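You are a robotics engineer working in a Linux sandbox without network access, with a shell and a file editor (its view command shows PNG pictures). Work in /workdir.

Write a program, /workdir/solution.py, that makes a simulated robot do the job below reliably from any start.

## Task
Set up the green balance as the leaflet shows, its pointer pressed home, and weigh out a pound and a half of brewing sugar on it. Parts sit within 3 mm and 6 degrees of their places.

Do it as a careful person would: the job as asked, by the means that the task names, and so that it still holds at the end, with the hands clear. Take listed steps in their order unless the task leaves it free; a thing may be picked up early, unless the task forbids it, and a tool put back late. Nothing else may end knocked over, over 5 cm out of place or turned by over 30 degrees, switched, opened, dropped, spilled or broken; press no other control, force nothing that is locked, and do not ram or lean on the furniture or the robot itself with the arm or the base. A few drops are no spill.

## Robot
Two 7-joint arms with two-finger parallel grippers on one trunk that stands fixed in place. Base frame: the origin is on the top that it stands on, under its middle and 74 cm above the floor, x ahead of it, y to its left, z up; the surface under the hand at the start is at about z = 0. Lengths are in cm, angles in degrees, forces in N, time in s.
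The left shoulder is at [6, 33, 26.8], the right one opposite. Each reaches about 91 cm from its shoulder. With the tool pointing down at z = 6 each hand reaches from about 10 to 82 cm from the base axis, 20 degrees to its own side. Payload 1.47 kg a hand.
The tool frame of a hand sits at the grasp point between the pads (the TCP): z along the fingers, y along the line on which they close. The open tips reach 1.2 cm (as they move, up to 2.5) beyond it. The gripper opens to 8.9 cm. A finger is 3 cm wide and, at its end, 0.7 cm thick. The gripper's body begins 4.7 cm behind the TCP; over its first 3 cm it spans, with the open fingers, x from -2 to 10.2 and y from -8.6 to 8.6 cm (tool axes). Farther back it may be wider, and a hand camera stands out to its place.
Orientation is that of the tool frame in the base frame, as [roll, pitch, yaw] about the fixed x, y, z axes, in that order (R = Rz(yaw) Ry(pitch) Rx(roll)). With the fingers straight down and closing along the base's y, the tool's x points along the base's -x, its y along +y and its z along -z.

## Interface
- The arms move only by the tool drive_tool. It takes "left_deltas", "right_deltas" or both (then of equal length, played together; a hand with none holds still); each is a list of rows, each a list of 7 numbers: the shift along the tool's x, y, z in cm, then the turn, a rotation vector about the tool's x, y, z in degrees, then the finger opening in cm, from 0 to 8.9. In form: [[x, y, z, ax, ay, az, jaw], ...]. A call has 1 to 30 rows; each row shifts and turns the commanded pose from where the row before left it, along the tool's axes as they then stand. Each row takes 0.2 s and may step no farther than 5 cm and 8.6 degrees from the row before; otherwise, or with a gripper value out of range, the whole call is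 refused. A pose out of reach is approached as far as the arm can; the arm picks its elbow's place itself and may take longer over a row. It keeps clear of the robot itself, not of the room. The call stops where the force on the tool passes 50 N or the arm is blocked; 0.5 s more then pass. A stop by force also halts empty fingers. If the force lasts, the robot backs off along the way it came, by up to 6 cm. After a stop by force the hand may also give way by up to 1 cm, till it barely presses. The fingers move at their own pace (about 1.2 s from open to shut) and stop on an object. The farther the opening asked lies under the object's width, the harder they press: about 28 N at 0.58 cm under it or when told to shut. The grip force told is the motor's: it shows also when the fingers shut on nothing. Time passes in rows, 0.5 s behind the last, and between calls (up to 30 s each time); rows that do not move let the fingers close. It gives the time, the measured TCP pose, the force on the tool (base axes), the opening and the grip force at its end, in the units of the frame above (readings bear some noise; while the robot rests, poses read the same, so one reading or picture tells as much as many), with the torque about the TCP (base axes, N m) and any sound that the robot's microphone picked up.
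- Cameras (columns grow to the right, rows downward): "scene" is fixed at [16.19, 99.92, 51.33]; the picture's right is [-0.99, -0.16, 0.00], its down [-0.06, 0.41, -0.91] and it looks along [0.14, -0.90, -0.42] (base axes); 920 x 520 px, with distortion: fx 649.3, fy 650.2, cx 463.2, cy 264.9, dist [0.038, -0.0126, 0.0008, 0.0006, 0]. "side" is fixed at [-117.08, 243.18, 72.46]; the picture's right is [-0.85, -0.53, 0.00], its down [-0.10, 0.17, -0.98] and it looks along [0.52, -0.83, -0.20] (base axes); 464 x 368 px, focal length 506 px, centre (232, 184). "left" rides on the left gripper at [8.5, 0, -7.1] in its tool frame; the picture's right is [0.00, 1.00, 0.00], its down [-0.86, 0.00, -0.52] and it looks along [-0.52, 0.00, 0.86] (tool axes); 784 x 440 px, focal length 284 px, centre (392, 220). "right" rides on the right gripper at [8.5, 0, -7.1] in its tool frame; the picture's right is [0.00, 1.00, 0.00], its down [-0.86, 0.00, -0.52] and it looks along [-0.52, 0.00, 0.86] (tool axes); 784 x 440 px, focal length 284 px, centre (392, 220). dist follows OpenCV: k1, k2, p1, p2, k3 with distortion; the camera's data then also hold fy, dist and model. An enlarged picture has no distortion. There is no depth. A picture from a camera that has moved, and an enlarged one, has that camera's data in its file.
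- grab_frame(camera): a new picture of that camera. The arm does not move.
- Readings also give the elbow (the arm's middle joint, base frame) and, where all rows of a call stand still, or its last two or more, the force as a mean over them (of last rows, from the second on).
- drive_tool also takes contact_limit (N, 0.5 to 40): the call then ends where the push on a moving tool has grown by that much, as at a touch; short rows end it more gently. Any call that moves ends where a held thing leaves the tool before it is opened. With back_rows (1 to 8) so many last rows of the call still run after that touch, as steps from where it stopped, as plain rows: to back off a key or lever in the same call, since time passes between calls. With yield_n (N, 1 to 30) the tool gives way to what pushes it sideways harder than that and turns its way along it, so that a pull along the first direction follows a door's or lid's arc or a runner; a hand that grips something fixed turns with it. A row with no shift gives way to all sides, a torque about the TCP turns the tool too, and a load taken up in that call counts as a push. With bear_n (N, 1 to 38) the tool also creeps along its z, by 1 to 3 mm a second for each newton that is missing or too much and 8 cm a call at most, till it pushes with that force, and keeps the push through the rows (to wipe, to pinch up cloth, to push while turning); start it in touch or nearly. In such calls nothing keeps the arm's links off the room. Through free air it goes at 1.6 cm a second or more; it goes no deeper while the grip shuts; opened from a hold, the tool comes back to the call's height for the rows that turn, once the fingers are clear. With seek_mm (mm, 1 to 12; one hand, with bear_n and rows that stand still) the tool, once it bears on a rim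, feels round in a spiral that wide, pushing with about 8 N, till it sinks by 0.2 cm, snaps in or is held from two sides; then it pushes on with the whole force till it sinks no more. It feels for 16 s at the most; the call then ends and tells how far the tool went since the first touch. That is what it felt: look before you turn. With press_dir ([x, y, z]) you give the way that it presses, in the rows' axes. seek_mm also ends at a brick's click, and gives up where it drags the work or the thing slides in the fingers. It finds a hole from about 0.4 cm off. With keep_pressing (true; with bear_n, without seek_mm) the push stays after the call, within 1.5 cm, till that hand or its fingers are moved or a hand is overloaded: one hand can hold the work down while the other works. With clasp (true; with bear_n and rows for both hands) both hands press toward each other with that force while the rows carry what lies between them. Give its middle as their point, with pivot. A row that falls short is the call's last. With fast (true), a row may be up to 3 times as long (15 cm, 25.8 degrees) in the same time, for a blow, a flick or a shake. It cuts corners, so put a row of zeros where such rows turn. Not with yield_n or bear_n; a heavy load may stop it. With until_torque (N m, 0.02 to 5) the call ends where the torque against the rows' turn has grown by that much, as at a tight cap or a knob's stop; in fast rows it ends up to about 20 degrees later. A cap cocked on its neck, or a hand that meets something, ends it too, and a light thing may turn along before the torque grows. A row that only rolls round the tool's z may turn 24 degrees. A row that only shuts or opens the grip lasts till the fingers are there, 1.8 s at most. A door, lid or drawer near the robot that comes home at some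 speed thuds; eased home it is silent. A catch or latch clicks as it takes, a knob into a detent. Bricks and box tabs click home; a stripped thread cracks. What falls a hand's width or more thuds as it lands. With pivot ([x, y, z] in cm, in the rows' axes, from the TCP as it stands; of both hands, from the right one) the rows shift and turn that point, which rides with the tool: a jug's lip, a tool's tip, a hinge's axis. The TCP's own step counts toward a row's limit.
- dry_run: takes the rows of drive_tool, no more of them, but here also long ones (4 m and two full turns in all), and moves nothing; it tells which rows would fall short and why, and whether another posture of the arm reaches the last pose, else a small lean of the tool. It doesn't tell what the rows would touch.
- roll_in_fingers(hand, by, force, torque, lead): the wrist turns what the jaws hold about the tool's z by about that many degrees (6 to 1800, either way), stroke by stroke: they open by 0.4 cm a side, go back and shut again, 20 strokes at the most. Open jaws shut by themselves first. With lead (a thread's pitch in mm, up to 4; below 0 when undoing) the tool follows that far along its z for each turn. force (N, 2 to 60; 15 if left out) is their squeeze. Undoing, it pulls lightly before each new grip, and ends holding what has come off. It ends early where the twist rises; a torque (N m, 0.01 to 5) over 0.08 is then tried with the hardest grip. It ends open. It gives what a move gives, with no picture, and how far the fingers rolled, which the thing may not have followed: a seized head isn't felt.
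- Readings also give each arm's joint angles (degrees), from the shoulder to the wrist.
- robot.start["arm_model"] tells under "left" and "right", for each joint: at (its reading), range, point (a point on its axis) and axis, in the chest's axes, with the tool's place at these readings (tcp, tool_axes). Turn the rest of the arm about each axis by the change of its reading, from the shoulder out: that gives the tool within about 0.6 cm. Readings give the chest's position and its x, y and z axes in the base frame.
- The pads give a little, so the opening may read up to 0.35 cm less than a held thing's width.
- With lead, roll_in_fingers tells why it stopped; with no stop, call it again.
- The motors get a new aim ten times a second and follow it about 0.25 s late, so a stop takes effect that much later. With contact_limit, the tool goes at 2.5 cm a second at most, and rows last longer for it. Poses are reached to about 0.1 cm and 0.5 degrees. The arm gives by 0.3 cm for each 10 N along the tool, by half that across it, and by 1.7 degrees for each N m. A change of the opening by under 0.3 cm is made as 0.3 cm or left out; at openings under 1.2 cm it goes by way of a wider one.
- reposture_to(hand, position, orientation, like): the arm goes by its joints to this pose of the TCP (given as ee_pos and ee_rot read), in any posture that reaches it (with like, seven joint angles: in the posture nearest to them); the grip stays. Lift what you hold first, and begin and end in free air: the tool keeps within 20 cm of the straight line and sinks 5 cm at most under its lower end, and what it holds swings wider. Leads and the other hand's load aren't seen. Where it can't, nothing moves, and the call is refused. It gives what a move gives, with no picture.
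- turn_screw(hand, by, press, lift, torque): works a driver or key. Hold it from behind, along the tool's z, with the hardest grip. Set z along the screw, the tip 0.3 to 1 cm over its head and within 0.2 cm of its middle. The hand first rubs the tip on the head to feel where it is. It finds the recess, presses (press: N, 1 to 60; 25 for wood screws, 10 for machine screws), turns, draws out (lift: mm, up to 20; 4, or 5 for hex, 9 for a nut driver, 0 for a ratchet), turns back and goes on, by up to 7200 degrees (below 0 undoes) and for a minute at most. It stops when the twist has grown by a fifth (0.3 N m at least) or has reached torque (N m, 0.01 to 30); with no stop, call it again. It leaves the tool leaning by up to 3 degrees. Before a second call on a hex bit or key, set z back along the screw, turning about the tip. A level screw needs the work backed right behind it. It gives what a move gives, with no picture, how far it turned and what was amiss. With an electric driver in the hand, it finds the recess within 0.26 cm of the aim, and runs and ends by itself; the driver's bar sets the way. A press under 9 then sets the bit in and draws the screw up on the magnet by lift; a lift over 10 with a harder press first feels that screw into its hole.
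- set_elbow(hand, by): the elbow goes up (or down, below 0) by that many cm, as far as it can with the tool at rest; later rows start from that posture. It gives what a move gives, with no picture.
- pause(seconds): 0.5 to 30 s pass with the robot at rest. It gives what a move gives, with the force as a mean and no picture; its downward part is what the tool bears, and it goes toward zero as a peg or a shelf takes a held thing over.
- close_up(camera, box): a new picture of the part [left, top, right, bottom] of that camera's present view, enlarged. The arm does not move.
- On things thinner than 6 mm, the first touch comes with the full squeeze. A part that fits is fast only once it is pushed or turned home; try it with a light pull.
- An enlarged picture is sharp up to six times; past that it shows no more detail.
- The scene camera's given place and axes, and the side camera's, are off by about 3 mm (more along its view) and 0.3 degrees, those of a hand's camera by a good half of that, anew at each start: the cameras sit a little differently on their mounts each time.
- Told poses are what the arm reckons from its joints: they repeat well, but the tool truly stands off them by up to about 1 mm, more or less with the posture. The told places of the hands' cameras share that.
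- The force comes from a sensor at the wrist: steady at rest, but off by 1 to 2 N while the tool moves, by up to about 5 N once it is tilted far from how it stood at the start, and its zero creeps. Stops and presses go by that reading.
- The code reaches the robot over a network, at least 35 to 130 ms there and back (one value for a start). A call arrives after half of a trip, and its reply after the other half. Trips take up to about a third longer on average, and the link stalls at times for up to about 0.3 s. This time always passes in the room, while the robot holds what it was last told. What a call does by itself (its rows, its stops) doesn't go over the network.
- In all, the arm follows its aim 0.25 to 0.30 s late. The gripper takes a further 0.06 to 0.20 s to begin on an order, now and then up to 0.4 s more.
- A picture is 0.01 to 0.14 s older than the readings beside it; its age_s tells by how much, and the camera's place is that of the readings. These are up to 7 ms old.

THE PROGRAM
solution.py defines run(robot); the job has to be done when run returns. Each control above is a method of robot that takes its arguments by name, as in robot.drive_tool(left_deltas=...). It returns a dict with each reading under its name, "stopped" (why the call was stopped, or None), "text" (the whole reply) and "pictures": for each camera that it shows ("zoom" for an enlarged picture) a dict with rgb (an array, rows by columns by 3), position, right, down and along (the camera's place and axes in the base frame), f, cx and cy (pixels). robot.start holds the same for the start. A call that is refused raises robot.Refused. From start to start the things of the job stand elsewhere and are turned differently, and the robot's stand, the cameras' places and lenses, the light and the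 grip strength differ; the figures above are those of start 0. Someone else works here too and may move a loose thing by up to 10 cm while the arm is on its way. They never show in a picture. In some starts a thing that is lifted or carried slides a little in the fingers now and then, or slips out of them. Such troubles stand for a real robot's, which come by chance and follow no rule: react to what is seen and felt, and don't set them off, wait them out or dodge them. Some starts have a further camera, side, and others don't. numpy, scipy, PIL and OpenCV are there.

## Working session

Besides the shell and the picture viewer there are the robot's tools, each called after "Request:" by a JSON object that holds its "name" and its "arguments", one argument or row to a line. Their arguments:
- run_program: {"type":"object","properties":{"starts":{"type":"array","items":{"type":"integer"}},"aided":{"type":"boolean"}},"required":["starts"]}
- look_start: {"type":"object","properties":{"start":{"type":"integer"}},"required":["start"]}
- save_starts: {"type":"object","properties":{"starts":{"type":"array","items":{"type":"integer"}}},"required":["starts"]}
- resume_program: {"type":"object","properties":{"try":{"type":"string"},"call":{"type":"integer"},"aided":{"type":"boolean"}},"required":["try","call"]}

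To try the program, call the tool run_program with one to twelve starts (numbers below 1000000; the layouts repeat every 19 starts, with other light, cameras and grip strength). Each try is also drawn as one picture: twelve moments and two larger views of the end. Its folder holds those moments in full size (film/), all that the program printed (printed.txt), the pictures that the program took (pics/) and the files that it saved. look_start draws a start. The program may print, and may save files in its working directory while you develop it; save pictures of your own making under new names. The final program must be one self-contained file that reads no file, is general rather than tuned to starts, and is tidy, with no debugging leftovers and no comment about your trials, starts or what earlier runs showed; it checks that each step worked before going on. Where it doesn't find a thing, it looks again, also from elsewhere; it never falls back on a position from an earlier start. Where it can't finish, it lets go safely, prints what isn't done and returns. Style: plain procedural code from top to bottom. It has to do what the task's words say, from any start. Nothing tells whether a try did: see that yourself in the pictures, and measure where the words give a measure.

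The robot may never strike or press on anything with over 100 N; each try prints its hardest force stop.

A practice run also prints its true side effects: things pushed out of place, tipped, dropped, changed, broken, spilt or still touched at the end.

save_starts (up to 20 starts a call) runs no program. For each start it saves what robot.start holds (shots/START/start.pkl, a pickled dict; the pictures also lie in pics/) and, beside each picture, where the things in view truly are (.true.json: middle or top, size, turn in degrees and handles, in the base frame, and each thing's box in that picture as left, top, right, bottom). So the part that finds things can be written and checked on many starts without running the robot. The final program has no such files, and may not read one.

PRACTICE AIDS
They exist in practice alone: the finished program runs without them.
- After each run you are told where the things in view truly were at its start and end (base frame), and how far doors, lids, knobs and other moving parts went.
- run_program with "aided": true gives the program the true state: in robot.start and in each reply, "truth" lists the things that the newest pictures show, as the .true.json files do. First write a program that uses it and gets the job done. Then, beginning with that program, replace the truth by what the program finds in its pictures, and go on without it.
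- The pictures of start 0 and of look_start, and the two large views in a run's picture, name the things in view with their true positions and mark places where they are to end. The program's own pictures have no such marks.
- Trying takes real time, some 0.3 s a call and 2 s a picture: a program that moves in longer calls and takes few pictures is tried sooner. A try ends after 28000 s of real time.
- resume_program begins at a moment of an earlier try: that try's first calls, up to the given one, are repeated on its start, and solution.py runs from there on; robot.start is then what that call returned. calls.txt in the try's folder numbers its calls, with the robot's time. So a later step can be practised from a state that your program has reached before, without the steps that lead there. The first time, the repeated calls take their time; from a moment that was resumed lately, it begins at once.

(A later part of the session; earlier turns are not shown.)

```bash
cd /workdir; cat src/g_plan.py src/h_steps.py
```

```text
# ---------------------------------------------------------------------------------------------
# Choosing grasps
# ---------------------------------------------------------------------------------------------

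RELEASE = 0.9
EASY, HARD = 7.0, 14.0


def lean_cost(downward):
    lean = np.degrees(np.arccos(np.clip(downward, -1, 1)))
    return (lean / 45) ** 2 + HARD * (lean > 75)


def strain(hand, pose):
    """How awkward the pose is for the arm."""
    _, azimuth, _, yaw, *_ = polar(hand, pose)
    wrist = carried(pose, -25 * Z) - SHOULDERS[hand]
    return (lean_cost(-pose[2, 2]) + 0.5 * ramp(pose[2, 0], 0, -0.5)
            + 4 * ramp(length(wrist[:2]), 22, 12) + 4 * ramp(length(wrist), 56, 68)
            + 3 * ramp(abs(yaw - azimuth - 170 * SIDES[hand]), 150, 178))


def tightness(distance, least, roomy):
    return 3 * ramp(distance, roomy, least) ** 2 + HARD * (distance < least)


def grasps(sort, pose):
    """The ways to take the part as it lies: a cost, the grip and the hand's pose."""
    for choice in sort.grips:
        point, closing = carried(pose, choice.point), pose[:3, :3] @ choice.closing
        for pitch in range(-70, 71, 10) if abs(closing[2]) < 0.95 else ():
            ahead = turn(pitch * closing) @ unit(closing * closing[2] - Z)
            for side, (rank, (depth, offset)) in itertools.product((1, -1), enumerate(choice.bites)):
                across = np.cross(side * closing, ahead)
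                place = (point + (depth - tip(choice.width)) * ahead
                         + np.copysign(offset, across[2] + 1e-6) * across)
                yield choice.cost + 0.6 * rank / len(choice.bites), choice, frame(place, np.c_[across, side * closing, ahead])


def crowding(state, pose, openings, obstacles, roomy):
    """The cost of having the hand at the pose, from how near it comes to anything."""
    cost = 0.0
    for opening in openings:
        if cost < HARD:
            hand = placed(hand_shape(opening), pose)
            floor = tightness((hand.points[:, 2] - ground(state, hand.points)).min(), 0.04, 0.16)
            cost = max(cost, floor + (floor < HARD and tightness(gap(hand, obstacles), 0.06, roomy)))
    return cost


def way_out(moving, pose, obstacles, least, straight):
    """The cheapest first step for the moving shape from the pose to free air, with its cost."""
    steps = [4 * Z, -5 * pose[:3, 2]] + [0.7 * Z + 5 * spoke for spoke in spokes(45, 360)]
    best = (np.inf, None)
    for step, cost in zip(steps[:1] if straight else steps, [0, 0.2] + [1] * 8):
        if cost < best[0]:
            distance = min(gap(placed(moving, shifted(pose, shift)), obstacles)
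                           for shift in (step / 2, step, step + 2 * Z, step + 4 * Z, step + 7 * Z))
            best = min(best, (cost + tightness(distance, least, least + 0.5), step), key=lambda way: way[0])
    return best


def loaded_hand(part, plan):
    return joined([hand_shape(plan.width), placed(part.kind.shape, plan.hold)])


def in_reach(state, plan):
    """Whether the arm can go from where it is through the pick to the place."""
    poses = [state.aim[plan.hand]]
    for pose in (plan.pick, plan.goal @ inverse(plan.hold)):
        above = shifted(pose, max(8, 20 - pose[2, 3]) * Z)
        poses += [*arc(plan.hand, poses[-1], above, 15, 45), pose, above]
    steps = [inverse(before) @ after for before, after in zip(poses, poses[1:])]
    rows = [np.r_[step[:3, 3], turn_of(step[:3, :3]), OPEN].tolist() for step in steps]
    try:
        return "fall short" not in state.robot.dry_run(**{plan.hand + "_deltas": rows})["text"]
    except state.robot.Refused:
        return False


def plan_move(state, part, pose, goals, limit, ignored=()):
    """The cheapest way to take the part from the pose to one of the goals (each a cost and a
    pose), or None if all cost more than the limit. The dearer checks are made last, and only on
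    the ways that are still the cheapest."""
    body = placed(part.kind.shape, pose)
    middle = carried(pose, part.kind.middle)
    on_balance = body.points[:, 2].min() > 7 and pose[2, 2] > 0.95
    obstacles = {hand: surroundings(state, hand, part, *ignored) for hand in SIDES}
    upward = np.array([goal[2, :3] for _, goal in goals]) @ pose[:3, :3].T
    queue, order, unreached = [], itertools.count(), []

    def offer(stage, plan, added, ahead=0.0, **changes):
        if plan.cost + added + ahead < limit:
            plan = SimpleNamespace(**{**vars(plan), **changes, "cost": plan.cost + added})
            heapq.heappush(queue, (plan.cost + ahead, next(order), stage, plan))

    for (cost, choice, pick), hand in itertools.product(grasps(part.kind, pose), SIDES):
        across = -SIDES[hand] * carried(inverse(state.balance), middle)[1]
        cost += 1.5 * (hand != nearer_hand(state, middle)) + max(0, across) / 10
        offer("pick", SimpleNamespace(cost=0, hand=hand, width=choice.width, pick=pick), cost,
              lean_cost(-pick[2, 2]) + lean_cost(-(upward @ pick[:3, 2]).min()))
    for _ in range(4000):
        if not queue or len(unreached) > 25:
            break
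        _, _, stage, plan = heapq.heappop(queue)
        around = obstacles[plan.hand]
        if stage == "pick":
            cost, opening = min((crowding(state, plan.pick, (plan.width, opening), around, 0.7) + extra, opening)
                                for opening, extra in ((min(OPEN, plan.width + 2.2), 0), (plan.width + 1, 0.5)))
            cost += strain(plan.hand, plan.pick)
            if plan.cost + cost < limit and gap(placed(hand_shape(opening), plan.pick), [body]) > 0.12:
                hold = inverse(plan.pick) @ pose
                for extra, goal in goals:
                    place = goal @ inverse(hold)
                    twist = abs(polar(plan.hand, place)[3] - polar(plan.hand, plan.pick)[3])
                    offer("place", plan, cost + extra + strain(plan.hand, place) + twist / 500,
                          opening=opening, hold=hold, goal=goal)
        elif stage == "place":
            place = plan.goal @ inverse(plan.hold)
            offer("over", plan, crowding(state, place, (plan.width, plan.width + RELEASE), around, 0.3))
        elif stage == "over":
            offer("ways", plan, max(crowding(state, shifted(plan.goal @ inverse(plan.hold), height * Z),
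                                             (plan.width + RELEASE,), around, 0.3) for height in (2, 5)))
        elif stage == "ways":
            cost_in, way_in = way_out(hand_shape(plan.opening), plan.pick, around + [body], 0.05, False)
            cost_up, way_up = way_out(loaded_hand(part, plan), plan.pick, around,
                                      -9 if on_balance else -0.2, on_balance)
            offer("reach", plan, cost_in + cost_up, way_in=way_in, way_up=way_up)
        else:
            ends = np.r_[SIDES[plan.hand], plan.pick[:3, :3].ravel(),
                         (plan.goal @ inverse(plan.hold))[:3, :3].ravel()]
            if all(length(ends - other) > 0.3 for other in unreached):
                if in_reach(state, plan):
                    return plan
                unreached.append(ends)
    return None


def seat_goals(state, part):
    """The part's poses in its seat. The pointer may be let go part way down its pin."""
    seat = seat_pose(state, part, beam_tilt(state))
    lifts = (0.2, 0.4, 0.6, 0.75, 0.9) if part.name == "pointer" else (0,)
    return [(3 * lift ** 2, seat @ frame(lift * Z, turn(angle * Z)))
            for angle in part.kind.turns for lift in lifts]


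def free_spots(state, part):
    """Roomy places on the board or the table to set the part down, best first."""
    points = carried(state.balance, corners(range(-8, 30, 2), range(-52, 45, 2), [0]))
    radius = part.kind.size.max() / 2
    edges = np.array([ground(state, points + (radius + 0.5) * spoke) for spoke in spokes(90, 360)])
    points = (points + edges[0, :, None] * Z)[(edges == edges[0]).all(axis=0)]
    others = joined(bodies(state, part) + [state.room, ROBOT])
    room = np.min([distances(points + z * Z, others) for z in (0.2, 1.5, 8)], axis=0) - radius
    reach = np.min([length((points - shoulder)[:, :2], axis=1) for shoulder in SHOULDERS.values()], axis=0)
    scores = np.minimum(room, 7) - length(points - part.last_seen, axis=1) / 12 + np.minimum(reach, 36) / 4
    spots = []
    for index in np.argsort(-scores):
        if room[index] > 1 and all(length(points[index] - spot) > 8 for spot in spots):
            spots.append(points[index])
    return spots[:3]


def resting_goals(sort, spot, up, yaws=ROUND):
    """Poses of the part at rest on the spot with its direction `up` upward."""
    middle = spot + abs(sort.size @ up) / 2 * Z
    return [(0, frame(middle, turn(yaw * Z) @ turn(swing(up, Z))) @ frame(-sort.middle)) for yaw in yaws]


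def plan_relay(state, part):
    """A move to a pose on the bench from which the part is easier to take to its seat."""
    sort, spots = part.kind, free_spots(state, part)
    for spot in spots if among(Z, sort.rests) else ():
        plan = plan_move(state, part, part.pose, resting_goals(sort, spot, Z), EASY)
        if plan:
            return plan
    sides = [side * up for up in sort.rests if up is not Z for side in (1, -1)]
    for spot, heading in itertools.product(spots if sides else (), (180, 135, 225, 90, 270)):
        up = max(sides, key=lambda side: part.pose[2, :3] @ side)
        goals = resting_goals(sort, spot, up, [heading - bearing(turn(swing(up, Z)) @ Z)])
        plan = plan_move(state, part, part.pose, goals, HARD)
        if plan and plan_move(state, part, plan.goal, seat_goals(state, part), EASY):
            return plan
    return None


def plan_clearing(state, part):
    """Another part of the job that is in this one's way, and a move that sets it aside."""
    others = [other for other in state.things if other.seat and other.pose is not None
              and not other.seated and other is not part]
    for other in sorted(others, key=lambda other: length(other.last_seen - part.last_seen))[:3]:
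        if plan_move(state, part, part.pose, [(0, shifted(part.pose, 20 * Z))], EASY, [other]):
            for spot in free_spots(state, other):
                plan = plan_move(state, other, other.pose, resting_goals(other.kind, spot, Z), HARD)
                if plan:
                    return other, plan
    return part, None


# ---------------------------------------------------------------------------------------------
# Handling a part
# ---------------------------------------------------------------------------------------------

def holding(state, plan):
    return (abs(state.reading[plan.hand + "_width"] - plan.width - 0.15) < 0.42
            and state.reading[plan.hand + "_gripper_force"] > 5)


def let_go(state, plan):
    set_jaws(state, plan.hand, max(plan.width, state.reading[plan.hand + "_width"]) + RELEASE)
    rise(state, plan.hand, 6)


def pick_up(state, part, plan):
    """Takes the part as planned and lifts it clear; gives whether it is in the hand."""
    hand = plan.hand
    stand_aside(state, OTHER[hand])
    state.opening[hand] = plan.opening
    if travel(state, hand, shifted(plan.pick, plan.way_in + 2 * Z)):
        return False
    view = picture(state, hand, part.last_seen, part.kind.size.max() + 6)
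    pose, support = fit(part.kind.shape, part.pose, [view], bodies(state, part),
                        (0.15, 0.15, 0, 0, 0, 3))
    if support < 0.2 or length(carried(pose, part.kind.middle) - part.last_seen) > 0.6:
        return False
    pick = pose @ inverse(plan.hold)
    entry = shifted(pick, plan.way_in)
    if drive(state, hand, line(state.aim[hand], entry) + line(entry, pick, 0.4), contact_limit=5):
        move(state, hand, entry, 1)
        return False
    set_jaws(state, hand, plan.width - 0.55)
    if holding(state, plan):
        drive(state, hand, line(pick, shifted(pick, 0.5 * Z), 0.3)
              + line(shifted(pick, 0.5 * Z), shifted(pick, plan.way_up)), contact_limit=15)
    if not holding(state, plan):
        set_jaws(state, hand, plan.opening)
        move(state, hand, entry, 1)
        return False
    part.pose = None
    return True


def measure_hold(state, part, plan):
    """Sees with both cameras how the part sits in the fingers, and keeps that in the plan."""
    shape, hand_pose = part.kind.shape, tool(state, plan.hand)
    expected = hand_pose @ plan.hold
    target = carried(expected, part.kind.middle) - 2 * Z
    views = [picture(state, hand, target, part.kind.size.max() + 8) for hand in SIDES]
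    for view in views:
        register(state, view, bodies(state)[1:] + [placed(shape, expected)])
    spread = np.array([0.3, 0.05, 0.3, 1, 6, 1])
    results = [fit(shape, expected, views, bodies(state), spread, start, hand_pose[:3, :3])
               for start in (0.2, 0.8)]
    pose, support = results[int(results[1][1] > results[0][1] + 0.03)]
    if support > 0.2:
        plan.hold = inverse(hand_pose) @ pose


def nearest_goal(part, plan, hand_pose):
    """The plan's goal, for a round part turned about its axis as the part is now."""
    if part.kind.turns is not ROUND:
        return plan.goal
    return plan.goal @ frame(axes=turn(bearing((inverse(plan.goal) @ hand_pose @ plan.hold)[:, 0]) * Z))


def lower(state, plan, place, depth):
    """Lowers the hand to the place, slowly where the part enters its seat `depth` above it, and
    gives way where it rubs; gives how far above the place it got."""
    hand = plan.hand
    for _ in range(4):
        path = [state.aim[hand]]
        for height, step in ((depth + 0.3, 0.4), (max(depth - 0.6, 0), 0.1), (0.3, 0.3), (-0.05, 0.1)):
            if path[-1][2, 3] > place[2, 3] + height:
                path += line(path[-1], shifted(place, height * Z), step)
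        stopped = drive(state, hand, path[1:], contact_limit=4)
        short = tool(state, hand)[2, 3] - place[2, 3]
        if not stopped or not holding(state, plan) or short < 0.3 or short > depth - 0.4:
            break
        place = shifted(place, 0.06 * unit(np.array(state.reading[hand + "_force"]) * [1, 1, 0]))
    return short


def put_down(state, part, plan, depth):
    """Carries the held part to the plan's goal, which it enters `depth` higher, and leaves it
    there; gives whether it went in."""
    hand, went_in = plan.hand, False
    above = shifted(plan.goal @ inverse(plan.hold), (depth + 2) * Z)
    drive(state, hand, route(state, hand, state.aim[hand], above, loaded_hand(part, plan),
                             surroundings(state, hand)))
    for offset in [0 * X, 0 * X] + [0.18 * spoke for spoke in spokes(60, 360)]:
        if not holding(state, plan):
            break
        measure_hold(state, part, plan)
        place = shifted(nearest_goal(part, plan, tool(state, hand)), offset) @ inverse(plan.hold)
        move(state, hand, shifted(place, (depth + 1.5) * Z), 1)
        short = lower(state, plan, place, depth)
        went_in = short < max(0.3, depth - 1.5)
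        if went_in:
            break
        move(state, hand, shifted(place, (depth + 2) * Z), 0.5)
    pose = tool(state, hand) @ plan.hold
    part.last_seen = carried(pose, part.kind.middle) * [1, 1, 0] + 3 * Z
    note(part, pose if went_in else None)
    let_go(state, plan)
    return went_in


def seat_error(state, part):
    """Measures the seated part; gives how far it is off, as a share of what is allowed."""
    seat = seat_pose(state, part, beam_tilt(state))
    middle = carried(seat, part.kind.middle)
    views = views_around(state, middle, 22)
    for view in views:
        register(state, view, bodies(state)[1:])
    pose, support = fit(part.kind.shape, seat, views, bodies(state, part), (0.5, 0.5, 0.4, 3, 3, 6))
    shift = carried(pose, part.kind.middle) - middle
    angle = length(swing(pose[:3, 2], Z)) if part.kind.turns is ROUND else apart(pose, seat)[1]
    note(part, pose)
    return np.inf if support < 0.25 else max(length(shift[:2]) / 0.25, abs(shift[2]) / 0.4, angle / 5)


def press_pointer(state, part):
    """Presses on the shoulder of the pointer's hub, harder each time, until it snaps home."""
    hand = nearer_hand(state, part.last_seen)
    shoulder = carried(seat_pose(state, part, 0), 2 * Z)
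    over = min((frame(shoulder + (tip(0.8) + 0.6) * Z, state.balance[:3, :3] @ turn(yaw * Z) @ DOWN)
                for yaw in (0, 180)), key=lambda pose: strain(hand, pose))
    state.opening[hand] = 2.5
    if travel(state, hand, shifted(over, 6 * Z)) or move(state, hand, over, 0.4, contact_limit=4):
        rise(state, hand, 6)
        return False
    set_jaws(state, hand, 0.8)
    for force in (12, 20, 28, 38, 38):
        drive(state, hand, [], 10, bear_n=force)
        if "snap" in str(state.reading.get("heard")):
            break
    snapped = "snap" in str(state.reading.get("heard"))
    state.aim[hand] = tool(state, hand)
    rise(state, hand, 0.6)
    set_jaws(state, hand, 2.5)
    rise(state, hand, 6)
    return snapped


# ---------------------------------------------------------------------------------------------
# The job
# ---------------------------------------------------------------------------------------------

def take_handiest(state, part):
    """Of like parts, lets this one stand for the one that is most upright."""
    alike = [other for other in state.things
             if other.kind is part.kind and not other.seated and other.pose is not None]
    other = max(alike, key=lambda other: round(other.pose[2, 2], 1), default=part)
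    part.pose, other.pose = other.pose, part.pose
    part.last_seen, other.last_seen = other.last_seen, part.last_seen


def seat_part(state, part):
    """Gets the part into its seat from wherever it is; gives whether it is seen to sit there."""
    for attempt in range(14):
        take_handiest(state, part)
        if not locate(state, part):
            return False
        check_neighbours(state, part)
        plan = plan_move(state, part, part.pose, seat_goals(state, part), HARD)
        if not plan or plan.cost > EASY:
            moved, detour = part, plan_relay(state, part)
            if not plan and not detour:
                moved, detour = plan_clearing(state, part)
            if detour and (not plan or detour.cost < plan.cost - 3):
                if pick_up(state, moved, detour):
                    put_down(state, moved, detour, 0)
                continue
        if plan and pick_up(state, part, plan):
            before, after = (seat_pose(state, part, beam_tilt(state, *more))[2, 3] for more in ((), (part,)))
            plan.goal = shifted(plan.goal, (after - before) * Z)
            part.seated = put_down(state, part, plan, part.mouth - part.seat[2] + before - plan.goal[2, 3])
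            if part.seated and seat_error(state, part) < 1 + 0.1 * attempt:
                return True
            part.seated = False
    return False


def do_job(state):
    """Works through the leaflet; gives what isn't done, or None."""
    if not find_balance(state):
        return "the balance was not found, so nothing is set up"
    views = calibrate(state, "right") + calibrate(state, "left")
    find_walls(state, views)
    find_missing(state, views)
    for part in state.things:
        if part.seat and not seat_part(state, part):
            return f"the {part.name} is not in its place, and the steps after it are left"
        if part.name == "pointer" and not any(press_pointer(state, part) for _ in range(3)):
            return "the pointer did not snap home, and the steps after it are left"
    return None


def run(robot):
    state = SimpleNamespace(robot=robot, reading=robot.start, things=kit(), balance=None, room=None,
                            random=np.random.default_rng(0),
                            opening={hand: OPEN for hand in SIDES},
                            white={hand: np.array([1.06, 1.0, 0.94]) for hand in SIDES},
                            mount={hand: frame() for hand in SIDES},
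                            skew={hand: np.zeros(3) for hand in SIDES})
    state.aim = {hand: tool(state, hand) for hand in SIDES}
    undone = do_job(state)
    if state.room:
        for hand in SIDES:
            stand_aside(state, hand)
    print(f"Not done: {undone}." if undone else "The balance is set up and the sugar weighed out.")
```

```bash
cd /workdir; cat dev/dbg.py dev/build.py dev/replay.py dev/u.py
```

```text
# ---- development logging (not part of the final program)
import pickle as _pk, time as _time, traceback as _tb, os as _os
np.set_printoptions(precision=2, suppress=True, linewidth=200)
_G = SimpleNamespace(calls=[], f=None, state=None, truth=[], fits=[])
def _log(*a): print(f'[{len(_G.calls)}]', *a, file=_G.f, flush=True)
def _ps(k, P):
    if P is None: return 'None'
    return '%s tilt %.0f yaw %.0f' % (carried(P, k.middle), length(swing(P[:3, 2], Z)), bearing(P[:3, 2] if abs(P[2, 2]) < .7 else P[:3, 0]))
def _hs(P): return '%s lean %.0f@%.0f cam %.0f' % (P[:3, 3], length(swing(Z, -P[:3, 2])), bearing(-P[:3, 2]), bearing(P[:3, 0]))
_KEY = {'pan': 'brass pan', 'weight dish': 'dish'}
def _tr(th, P):
    key = 'brewing' if 'brewing' in th.name else 'granul' if 'granul' in th.name else _KEY.get(th.name, th.name)
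    c = [t for t in _G.truth if key in t['name']]
    if not c: return ''
    if P is None: return 'TRUE ' + str([(t['centre'], t['tilt']) for t in c])
    m = carried(P, th.kind.middle) + (0 if key != 'pointer' else 0); t = min(c, key=lambda t: length(t['centre'] - m))
    return 'err %s true tilt %s yaw %s' % (m - t['centre'], t['tilt'], t['yaw'])
class _Rec:
    def __init__(s, robot): s.r = robot; s.Refused = robot.Refused; s.start = robot.start
    def __getattr__(s, n):
        def call(**k):
            try: r = getattr(s.r, n)(**k)
            except s.r.Refused as e:
                _G.calls.append((n, k, None)); _log('REFUSED', n, str(e)[:200]); raise
            q = dict(r); q['pictures'] = {c: {**p, 'rgb': cv2.imencode('.png', p['rgb'], [cv2.IMWRITE_PNG_COMPRESSION, 1])[1]} for c, p in (r.get('pictures') or {}).items()} if not _os.environ.get('REPLAY') else {}
            _G.calls.append((n, k, q))
            if r.get('truth') and n != 'dry_run': _G.truth = r['truth']
            if n == 'dry_run' and 'fall short' in r['text']: _log('   dry:', r['text'][:130].replace('\n', ' '))
            if n == 'drive_tool' and (r['stopped'] or r.get('heard') or 'bear_n' in k):
                h = 'left' if 'left_deltas' in k else 'right'
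                _log('   STOP' if r['stopped'] else '   ', h, r[h + '_ee_pos'], 'F', r[h + '_force'], 'w', r[h + '_width'], (r['stopped'] or '')[:50], r.get('heard') or '', k.get('bear_n', ''))
            return r
        return call
def _wrap(name, after):
    f = globals().get(name)
    if f is None: return
    def g(*a, **k):
        t = _time.process_time(); n = len(_G.fits); pre = after(None, None, *a) if getattr(after, 'pre', 0) else None
        r = f(*a, **k); _G.recent = _G.fits[n:]; _G.pre = pre
        after(r, _time.process_time() - t, *a); return r
    globals()[name] = g
def _sup(): return ' '.join('%.2f' % s for _, s, _ in _G.recent)
_wrap('fit', lambda r, t, *a: _G.fits.append((r[0], r[1], (a if _os.environ.get('REPLAY') and _G.keep(len(_G.calls)) else None))))
_wrap('find_balance', lambda r, t, s: _log('balance', r, s.balance[:3, 3], _sup(), s.white))
_wrap('calibrate', lambda r, t, s, h: _log('cal', h, s.mount[h][:3, 3], turn_of(s.mount[h][:3, :3]), 'skew', s.skew[h], 'yaw %.2f' % bearing(s.balance[:3, 0]), _sup()))
_wrap('find_walls', lambda r, t, s, v: _log('walls', [(p @ s.balance).round(1) for p in s.room.planes[s.room.counts[0]:] if (p @ s.balance)[3] > 0]))
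_wrap('search', lambda r, t, s, th, *a: (_log(' search', th.name[:12], _ps(th.kind, r), 'sup', np.sort([d[3] for d in DBG])[::-1][:3], _tr(th, r) if len(a[0]) < 4 else '', '%.0fs' % t), DBG.clear()))
_wrap('has_moved', lambda r, t, s, th, v: r and _log(' MOVED?', th.name, _sup()))
_wrap('plan_move', lambda r, t, s, th, *a: _log(' plan', th.name[:12], '%.0fs' % t, r and '%s cost %.1f w %.1f open %.1f pick %s place %s goal %s in %s up %s' % (r.hand, r.cost, r.width, r.opening, _hs(r.pick), _hs(r.goal @ inverse(r.hold)), r.goal[:3, 3], r.way_in.round(0), r.way_up.round(0))))
_wrap('pick_up', lambda r, t, s, th, p: _log(' pick', r, _sup(), _G.recent and carried(_G.recent[0][0], th.kind.middle) - th.last_seen, 'w', s.reading[p.hand + '_width'], s.reading[p.hand + '_gripper_force']))
def _mh(r, t, s, th, p):
    if t is None: return p.hold
    D = p.hold @ inverse(_G.pre); T = tool(s, p.hand)
    _log(' hold', _sup(), 'shift', carried(p.hold, th.kind.middle) - carried(_G.pre, th.kind.middle), turn_of(D[:3, :3]).round(1), _tr(th, T @ p.hold), 'lag', (T - s.aim[p.hand])[:3, 3])
_mh.pre = 1; _wrap('measure_hold', _mh)
_wrap('lower', lambda r, t, s, p, place, d: _log(' lower short %.2f of %.2f' % (r, d), 'F', s.reading[p.hand + '_force'], 'off', (tool(s, p.hand) - place)[:2, 3]))
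_wrap('put_down', lambda r, t, *a: r or _log(' put_down FAILED'))
_wrap('seat_error', lambda r, t, s, th: _log(' seat_error %.2f' % r, _sup(), carried(th.pose, th.kind.middle) - carried(seat_pose(s, th, beam_tilt(s)), th.kind.middle), _ps(th.kind, th.pose), _tr(th, th.pose)))
_wrap('seat_part', lambda r, t, s, th: _log('==', th.name, r, 't=%.0f' % s.reading['time']))
_wrap('press_pointer', lambda r, t, *a: _log('== press', r))
_wrap('drive', lambda r, t, s, h, *a: r == 'the hand fell short' and _log('   FELL SHORT', h, _hs(tool(s, h)), s.reading['text'][:150].replace('\n', ' ')))
_job = do_job
def do_job(state):
    _G.state = state; return _job(state)
_run = run
def run(robot):
    _G.f = _G.f or open('log.txt', 'w')
    try: _run(_Rec(robot))
    except Exception:
        _log(_tb.format_exc()); print('CRASH')
    finally:
        if not _os.environ.get('REPLAY'):
            _pk.dump(({k: v for k, v in robot.start.items() if k != 'pictures'}, _G.calls), open('rec.pkl', 'wb'))
import glob,sys
src=''.join(open(f).read() for f in sorted(glob.glob('/workdir/src/[a-y]_*.py'))).rstrip()+'\n'
open('/workdir/dev/sol.py','w').write(src)
if len(sys.argv)>1:
    open('/workdir/solution.py','w').write(src+''.join('\n\n'+open(f'/workdir/dev/{n}.py').read() for n in sys.argv[1:] if n!='final'))
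import os,sys,io;os.environ['REPLAY']='1'
from u import *
class Done(Exception): pass
class Fake:
    class Refused(Exception): pass
    def __init__(s,run,until):
        s.start,s.calls=pickle.load(open(glob.glob(f'/workdir/runs/{run}/rec.pkl')[0],'rb'));s.i=0;s.until=until
    def __getattr__(s,n):
        def call(**k):
            if s.i>=min(len(s.calls),s.until): raise Done('end of recording')
            m,kk,r=s.calls[s.i];s.i+=1
            if m!=n: raise Done(f'diverged {m} {n}')
            if r is None: raise s.Refused('x')
            return {**r,'pictures':{c:{**p,'rgb':cv2.imdecode(p['rgb'],1)} for c,p in r['pictures'].items()}}
        return call
def replay(run,first=0,until=10**9,own=True):
    """own: use the run's own solution.py; returns its module namespace"""
    src=open(f'/workdir/runs/{run}/solution.py').read() if own else open('/workdir/dev/sol.py').read()+'\n'+open('/workdir/dev/dbg.py').read()
    M={};open('/tmp/rp.py','w').write(src);exec(compile(src,'/tmp/rp.py','exec'),M);M['_G'].f=io.StringIO();M['_G'].keep=lambda n:n>=first
    M['run'](Fake(run,until));return M
import sys,os,json,time;sys.path.insert(0,'/workdir/dev')
os.system('python /workdir/dev/build.py')
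from v import *
import sol
from sol import *
np.set_printoptions(precision=2,suppress=True,linewidth=170)
STS=(19,21,22,24,26,29,31,33,34,35,36,37)
def toolof(r,h): return frame(r[h+'_ee_pos'],Rotation.from_euler('xyz',r[h+'_ee_rot'],degrees=True).as_matrix())
def mkview(e,white,mount=np.eye(4)):
    v=view_of(e['pic'],white,mount);v.hands=[placed(hand_shape(round(e['read'][h+'_width'],1)),toolof(e['read'],h)) for h in SIDES if h+'_width' in e['read']];return v
def trueB(d): return np.array([t for e in d.values() for t in e['truth'] if t['name']=='balance beam'][0]['centre'])*[1,1,0]
def whiteof(e,B):
    v=view_of(e['pic'],np.ones(3),np.eye(4));g=B+corners(np.arange(-10,20),np.arange(-38,38),[.9]);c=sampled(v,v.rgb,g[in_frame(v,g)])+1;return np.median(c/c[:,1:2],0)
def draw(v,shapes,im=None,col=(255,0,255),blockers=[],up=1):
    if im is None: im=cv2.resize(gam(np.clip(v.rgb,0,255),.8),None,fx=up,fy=up,interpolation=cv2.INTER_CUBIC)
    for sh in shapes:
        rays=sh.points-v.pose[:3,3];f=np.einsum('nfk,nk->nf',sh.faces,rays)<0
        k=(f[:,0]!=f[:,1])|(f.all(1)&(sh.faces.prod(1).sum(1)<.5));k[k]=~hidden(v.pose[:3,3],sh.points[k],joined([sh]+blockers));k&=in_frame(v,sh.points)
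        for a,b in zip(pixels(v,sh.points[k]-sh.tangents[k]*.2),pixels(v,sh.points[k]+sh.tangents[k]*.2)):
            cv2.line(im,tuple((((a+.5)*up-.5)*16).astype(int)),tuple((((b+.5)*up-.5)*16).astype(int)),col,1,cv2.LINE_AA,4)
    return im
NAMES=[('granulated',pack_kind('blue',9.6))]+[('brewing',pack_kind('orange',11.8))]*3+[('brass pan',pan_kind()),('dish',dish_kind()),('one-pound',weight_kind(2.9,2.5)),('half-pound weight',weight_kind(2.3,2)),('quarter',weight_kind(1.8,1.7)),('pointer',pointer_kind()),('plate',plate_kind())]
def truepose(t,k):
    R=turn(Z*(t['yaw']+(90 if k.size[0]!=k.size[1] and abs(k.size[0]-k.size[1])>1 else 0)))
    return frame(t['centre']-R@k.middle,R)
def crop(v,P,r,n=260):
    c=pixels(v,np.array(P,float));px=((P-v.pose[:3,3])@v.pose[:3,2])/v.focal;k=n/2/(r/px)
    M=np.array([[k,0,n/2-k*c[0]],[0,k,n/2-k*c[1]]]);w=SimpleNamespace(**vars(v));w.rgb=cv2.warpAffine(v.rgb,M,(n,n),flags=cv2.INTER_CUBIC);w.focal=v.focal*k;w.centre=v.centre*k+M[:,2];return w
def shot(v,body,bl,r,n=260,scale=.2):
    w=crop(v,body.points.mean(0),r,n);im=draw(w,[body],blockers=bl+v.hands);l=probes(v,body,bl,scale)
    for i,j in zip(*np.nonzero(l.strengths>.5)):
        p=pixels(w,l.points[i]+l.normals[i]*l.offsets[j]);cv2.circle(im,tuple((p*16).astype(int)),16,(0,255,0) if l.strengths[i,j]>2 else (0,160,255),-1,cv2.LINE_AA,4)
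    return im
```

```bash
cd /workdir; python dev/build.py dbg; wc -l solution.py; cat dev/v.py dev/mont.py; ls runs
```

```text
1444 solution.py
import pickle,cv2,numpy as np,glob
def load(run):
    return {e['name']:e for e in pickle.load(open(glob.glob(f'/workdir/runs/{run}*/log.pkl')[0],'rb'))}
def mont(ims,cols,out,sc=1,names=None):
    ims=[cv2.resize(np.ascontiguousarray(i),None,fx=sc,fy=sc,interpolation=cv2.INTER_AREA if sc<1 else cv2.INTER_CUBIC) for i in ims]
    ims=[np.dstack([i]*3) if i.ndim==2 else i for i in ims]
    H=max(i.shape[0] for i in ims);W=max(i.shape[1] for i in ims)
    M=np.zeros((-(-len(ims)//cols)*H,cols*W,3),np.uint8)
    for k,i in enumerate(ims):
        if names: cv2.putText(i,str(names[k]),(3,12),0,.45,(255,255,0),1)
        M[k//cols*H:k//cols*H+i.shape[0],k%cols*W:k%cols*W+i.shape[1]]=i
    cv2.imwrite('/workdir/pics/'+out,M[...,::-1])
def gam(i,g=.7): return (255*(i/255.)**g).astype(np.uint8)
import sys,cv2,numpy as np
out=sys.argv[1]; cols=int(sys.argv[2]); rot=sys.argv[3]=='r'; sc=float(sys.argv[4]); fs=sys.argv[5:]
ims=[cv2.imread(f) for f in fs]
if rot: ims=[i[::-1,::-1].copy() for i in ims]
ims=[cv2.resize(i,None,fx=sc,fy=sc,interpolation=cv2.INTER_AREA if sc<1 else cv2.INTER_CUBIC) for i in ims]
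H=max(i.shape[0] for i in ims);W=max(i.shape[1] for i in ims)
rows=-(-len(ims)//cols)
M=np.zeros((rows*H,cols*W,3),np.uint8)
for k,i in enumerate(ims):
    cv2.putText(i,'/'.join(fs[k].split('/')[-3:]).replace('/pics',''),(3,12),0,.42,(0,255,255),1)
    M[k//cols*H:k//cols*H+i.shape[0],k%cols*W:k%cols*W+i.shape[1]]=i
cv2.imwrite(out,M)
002_start11
003_start11
004_start11
005_start30
005_start49
005_start68
006_start11
006_start30
006_start49
007_start19
007_start21
007_start22
007_start24
007_start26
007_start29
007_start31
007_start33
007_start34
007_start35
007_start36
007_start37
008_start30
```

Request:
{"name": "run_program", "arguments": {
  "starts": [30,23,25],
  "aided": true
}}

```text
start 30: the program ran to its end; ended at 941 s after 407 calls; force stops 0; side effects: none; picture: runs/009_start30/film.png
truly, at the start (base frame, cm): scale plate middle [45.5, 12.5, 3.8], turned -90.0 degrees; round weight dish middle [24.0, 30.1, 1.8], turned -18.0 degrees; long brass pan middle [30.5, -16.5, 2.4], turned -90.0 degrees; one-pound weight middle [39.0, 27.5, 2.1], turned -90.0 degrees; half-pound weight middle [35.3, 43.1, 1.9], turned 62.0 degrees; half-pound brewing sugar pack middle [50.7, -29.4, 6.8], turned 134.0 degrees; half-pound brewing sugar pack middle [27.4, -25.4, 6.8], turned 105.0 degrees; half-pound brewing sugar pack middle [47.5, -16.5, 6.8], turned -90.0 degrees; red pointer middle [39.6, 14.9, 1.6], turned 95.0 degrees; weight spike middle [30.5, 15.0, 8.8], turned to 0.0 degrees (shut -5.0, open 5.0); pan cradle middle [30.5, -5.0, 8.5], turned to 0.0 degrees (shut -5.0, open 5.0); half-pound granulated sugar pack middle [47.5, -7.0, 5.7], turned -90.0 degrees; balance beam middle [30.5, 5.0, 6.7], turned to 0.0 degrees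 (shut -4.0, open 4.0); kitchen balance middle [30.5, 5.0, 5.3], turned -90.0 degrees; quarter-pound weight middle [47.0, 24.0, 1.8], turned -90.0 degrees; grey work board middle [35.5, 5.0, 1.1], turned -90.0 degrees
truly, at the end (base frame, cm): scale plate middle [33.3, 4.9, 11.4], turned 154.0 degrees; round weight dish middle [30.5, 15.0, 9.1], turned -16.0 degrees; long brass pan middle [30.6, -5.0, 11.1], turned -90.0 degrees; one-pound weight middle [30.5, 15.0, 9.8], turned -81.0 degrees; half-pound weight middle [30.4, 14.9, 12.1], turned 67.0 degrees; half-pound brewing sugar pack middle [50.7, -29.4, 6.8], turned 134.0 degrees; half-pound brewing sugar pack middle [40.5, -43.0, 5.9], turned 104.0 degrees; half-pound brewing sugar pack middle [47.5, -16.5, 6.8], turned -90.0 degrees; red pointer middle [30.5, 5.2, 10.1], turned -147.0 degrees; pan cradle middle [30.5, -5.0, 9.2], turned to -4.0 degrees (shut -5.0, open 5.0); weight spike middle [30.5, 15.0, 8.1], turned to -4.0 degrees (shut -5.0, open 5.0); quarter-pound weight middle [47.0, 24.0, 1.8], turned -90.0 degrees; half-pound granulated sugar pack middle [47.5, -7.0, 5.7], turned -90.0 degrees; balance beam middle [30.5, 5.0, 6.7], turned to 4.0 degrees (shut -4.0, open 4.0); kitchen balance middle [30.5, 5.0, 5.3], turned -90.0 degrees; grey work board middle [35.5, 5.0, 1.1], turned -90.0 degrees
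truly, parts that move: weight spike turns from -5 (shut) to 5 (open) degrees: 0 at the start, -4 to 3.8 on the way, -4 at the end; pan cradle turns from -5 (shut) to 5 (open) degrees: 0 at the start, -4 to 3.8 on the way, -4 at the end; balance beam turns from -4 (shut) to 4 (open) degrees: 0 at the start, -3.8 to 4 on the way, 4 at the end
Not done: the first pack of brewing sugar is not in its place, and the steps after it are left.

start 23: the program ran to its end; ended at 909 s after 373 calls; force stops 0; side effects: none; picture: runs/009_start23/film.png
truly, at the start (base frame, cm): scale plate middle [45.5, 12.5, 3.8], turned -90.0 degrees; round weight dish middle [22.4, 29.0, 1.8], turned -156.0 degrees; long brass pan middle [26.0, -29.5, 2.4], turned 175.0 degrees; one-pound weight middle [28.7, 40.5, 2.1], turned -10.0 degrees; half-pound weight middle [41.0, 39.5, 1.9], turned -155.0 degrees; half-pound brewing sugar pack middle [38.6, -30.8, 6.8], turned -175.0 degrees; half-pound brewing sugar pack middle [48.9, -24.6, 6.8], turned 158.0 degrees; half-pound brewing sugar pack middle [47.5, -16.5, 6.8], turned -90.0 degrees; red pointer middle [50.3, 9.1, 1.6], turned -47.0 degrees; weight spike middle [30.5, 15.0, 8.8], turned to 0.0 degrees (shut -5.0, open 5.0); pan cradle middle [30.5, -5.0, 8.5], turned to 0.0 degrees (shut -5.0, open 5.0); balance beam middle [30.5, 5.0, 6.7], turned to -0.0 degrees (shut -4.0, open 4.0); quarter-pound weight middle [47.0, 24.0, 1.8], turned -90.0 degrees; half-pound granulated sugar pack middle [47.5, -7.0, 5.7], turned -90.0 degrees; balance leaflet middle [62.5, 5.0, 13.3], turned -90.0 degrees; kitchen balance middle [30.5, 5.0, 5.3], turned -90.0 degrees
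truly, at the end (base frame, cm): scale plate middle [33.3, 5.0, 11.4], turned 159.0 degrees; round weight dish middle [30.6, 15.0, 9.1], turned -157.0 degrees; long brass pan middle [30.4, -5.0, 11.1], turned -90.0 degrees; one-pound weight middle [30.6, 15.0, 9.8], turned -15.0 degrees; half-pound weight middle [30.5, 15.0, 12.1], turned -154.0 degrees; half-pound brewing sugar pack middle [38.6, -30.8, 6.8], turned -175.0 degrees; half-pound brewing sugar pack middle [48.9, -24.6, 6.8], turned 158.0 degrees; half-pound brewing sugar pack middle [47.5, -16.5, 6.8], turned -90.0 degrees; red pointer middle [30.5, 5.2, 10.1], turned -107.0 degrees; pan cradle middle [30.5, -5.0, 9.2], turned to -4.0 degrees (shut -5.0, open 5.0); weight spike middle [30.5, 15.0, 8.1], turned to -4.0 degrees (shut -5.0, open 5.0); quarter-pound weight middle [47.0, 24.0, 1.8], turned -90.0 degrees; half-pound granulated sugar pack middle [47.5, -7.0, 5.7], turned -90.0 degrees; balance beam middle [30.5, 5.0, 6.7], turned to 4.0 degrees (shut -4.0, open 4.0); kitchen balance middle [30.5, 5.0, 5.3], turned -90.0 degrees; grey work board middle [35.5, 5.0, 1.1], turned -90.0 degrees
truly, parts that move: weight spike turns from -5 (shut) to 5 (open) degrees: 0 at the start, -4 to 1.6 on the way, -4 at the end; pan cradle turns from -5 (shut) to 5 (open) degrees: 0 at the start, -4 to 1.6 on the way, -4 at the end; balance beam turns from -4 (shut) to 4 (open) degrees: -0 at the start, -1.6 to 4 on the way, 4 at the end
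Not done: the first pack of brewing sugar is not in its place, and the steps after it are left.

start 25: the program ran to its end; ended at 1254 s after 543 calls; force stops 6, the hardest at 66 N; side effects: none; picture: runs/009_start25/film.png
truly, at the start (base frame, cm): scale plate middle [45.5, 2.5, 3.8], turned -90.0 degrees; round weight dish middle [46.4, 28.4, 1.8], turned -174.0 degrees; long brass pan middle [30.5, -26.5, 2.4], turned -90.0 degrees; one-pound weight middle [30.0, 14.2, 2.1], turned -120.0 degrees; half-pound weight middle [30.4, 23.2, 1.9], turned 148.0 degrees; half-pound brewing sugar pack middle [32.8, -39.0, 6.8], turned -147.0 degrees; half-pound brewing sugar pack middle [46.4, -42.7, 6.8], turned -171.0 degrees; half-pound brewing sugar pack middle [47.5, -26.5, 6.8], turned -90.0 degrees; red pointer middle [39.6, -5.5, 1.6], turned -136.0 degrees; weight spike middle [30.5, 5.0, 8.8], turned to 0.0 degrees (shut -5.0, open 5.0); balance beam middle [30.5, -5.0, 6.7], turned to -0.0 degrees (shut -4.0, open 4.0); pan cradle middle [30.5, -15.0, 8.5], turned to 0.0 degrees (shut -5.0, open 5.0); half-pound granulated sugar pack middle [47.5, -17.0, 5.7], turned -90.0 degrees; kitchen balance middle [30.5, -5.0, 5.3], turned -90.0 degrees; grey work board middle [35.5, -5.0, 1.1], turned -90.0 degrees; quarter-pound weight middle [47.0, 14.0, 1.8], turned -90.0 degrees
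truly, at the end (base frame, cm): scale plate middle [33.3, -4.9, 11.3], turned -90.0 degrees; round weight dish middle [44.4, 29.1, 1.8], turned -158.0 degrees; long brass pan middle [34.6, -57.0, 1.5], turned -90.0 degrees; one-pound weight middle [56.7, 38.9, 1.2], turned -127.0 degrees; half-pound weight middle [36.6, 19.1, 1.9], turned 149.0 degrees; half-pound brewing sugar pack middle [32.8, -39.0, 6.8], turned -147.0 degrees; half-pound brewing sugar pack middle [46.4, -42.7, 6.8], turned -171.0 degrees; half-pound brewing sugar pack middle [47.7, -26.2, 6.8], turned -99.0 degrees; red pointer middle [30.5, -5.0, 10.1], turned 78.0 degrees; weight spike middle [30.5, 5.0, 8.8], turned to 0.3 degrees (shut -5.0, open 5.0); pan cradle middle [30.5, -15.0, 8.4], turned to 0.3 degrees (shut -5.0, open 5.0); quarter-pound weight middle [47.0, 14.0, 1.8], turned -90.0 degrees; half-pound granulated sugar pack middle [47.5, -17.0, 5.7], turned -90.0 degrees; balance beam middle [30.5, -5.0, 6.7], turned to -0.3 degrees (shut -4.0, open 4.0); kitchen balance middle [30.5, -5.0, 5.3], turned -90.0 degrees; grey work board middle [35.5, -5.0, 1.1], turned -90.0 degrees
truly, parts that move: weight spike turns from -5 (shut) to 5 (open) degrees: 0 at the start, -0.4 to 4 on the way, 0.3 at the end; balance beam turns from -4 (shut) to 4 (open) degrees: -0 at the start, -4 to 0.4 on the way, -0.3 at the end; pan cradle turns from -5 (shut) to 5 (open) degrees: 0 at the start, -0.4 to 4 on the way, 0.3 at the end
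Not done: the weight dish is not in its place, and the steps after it are left.
```

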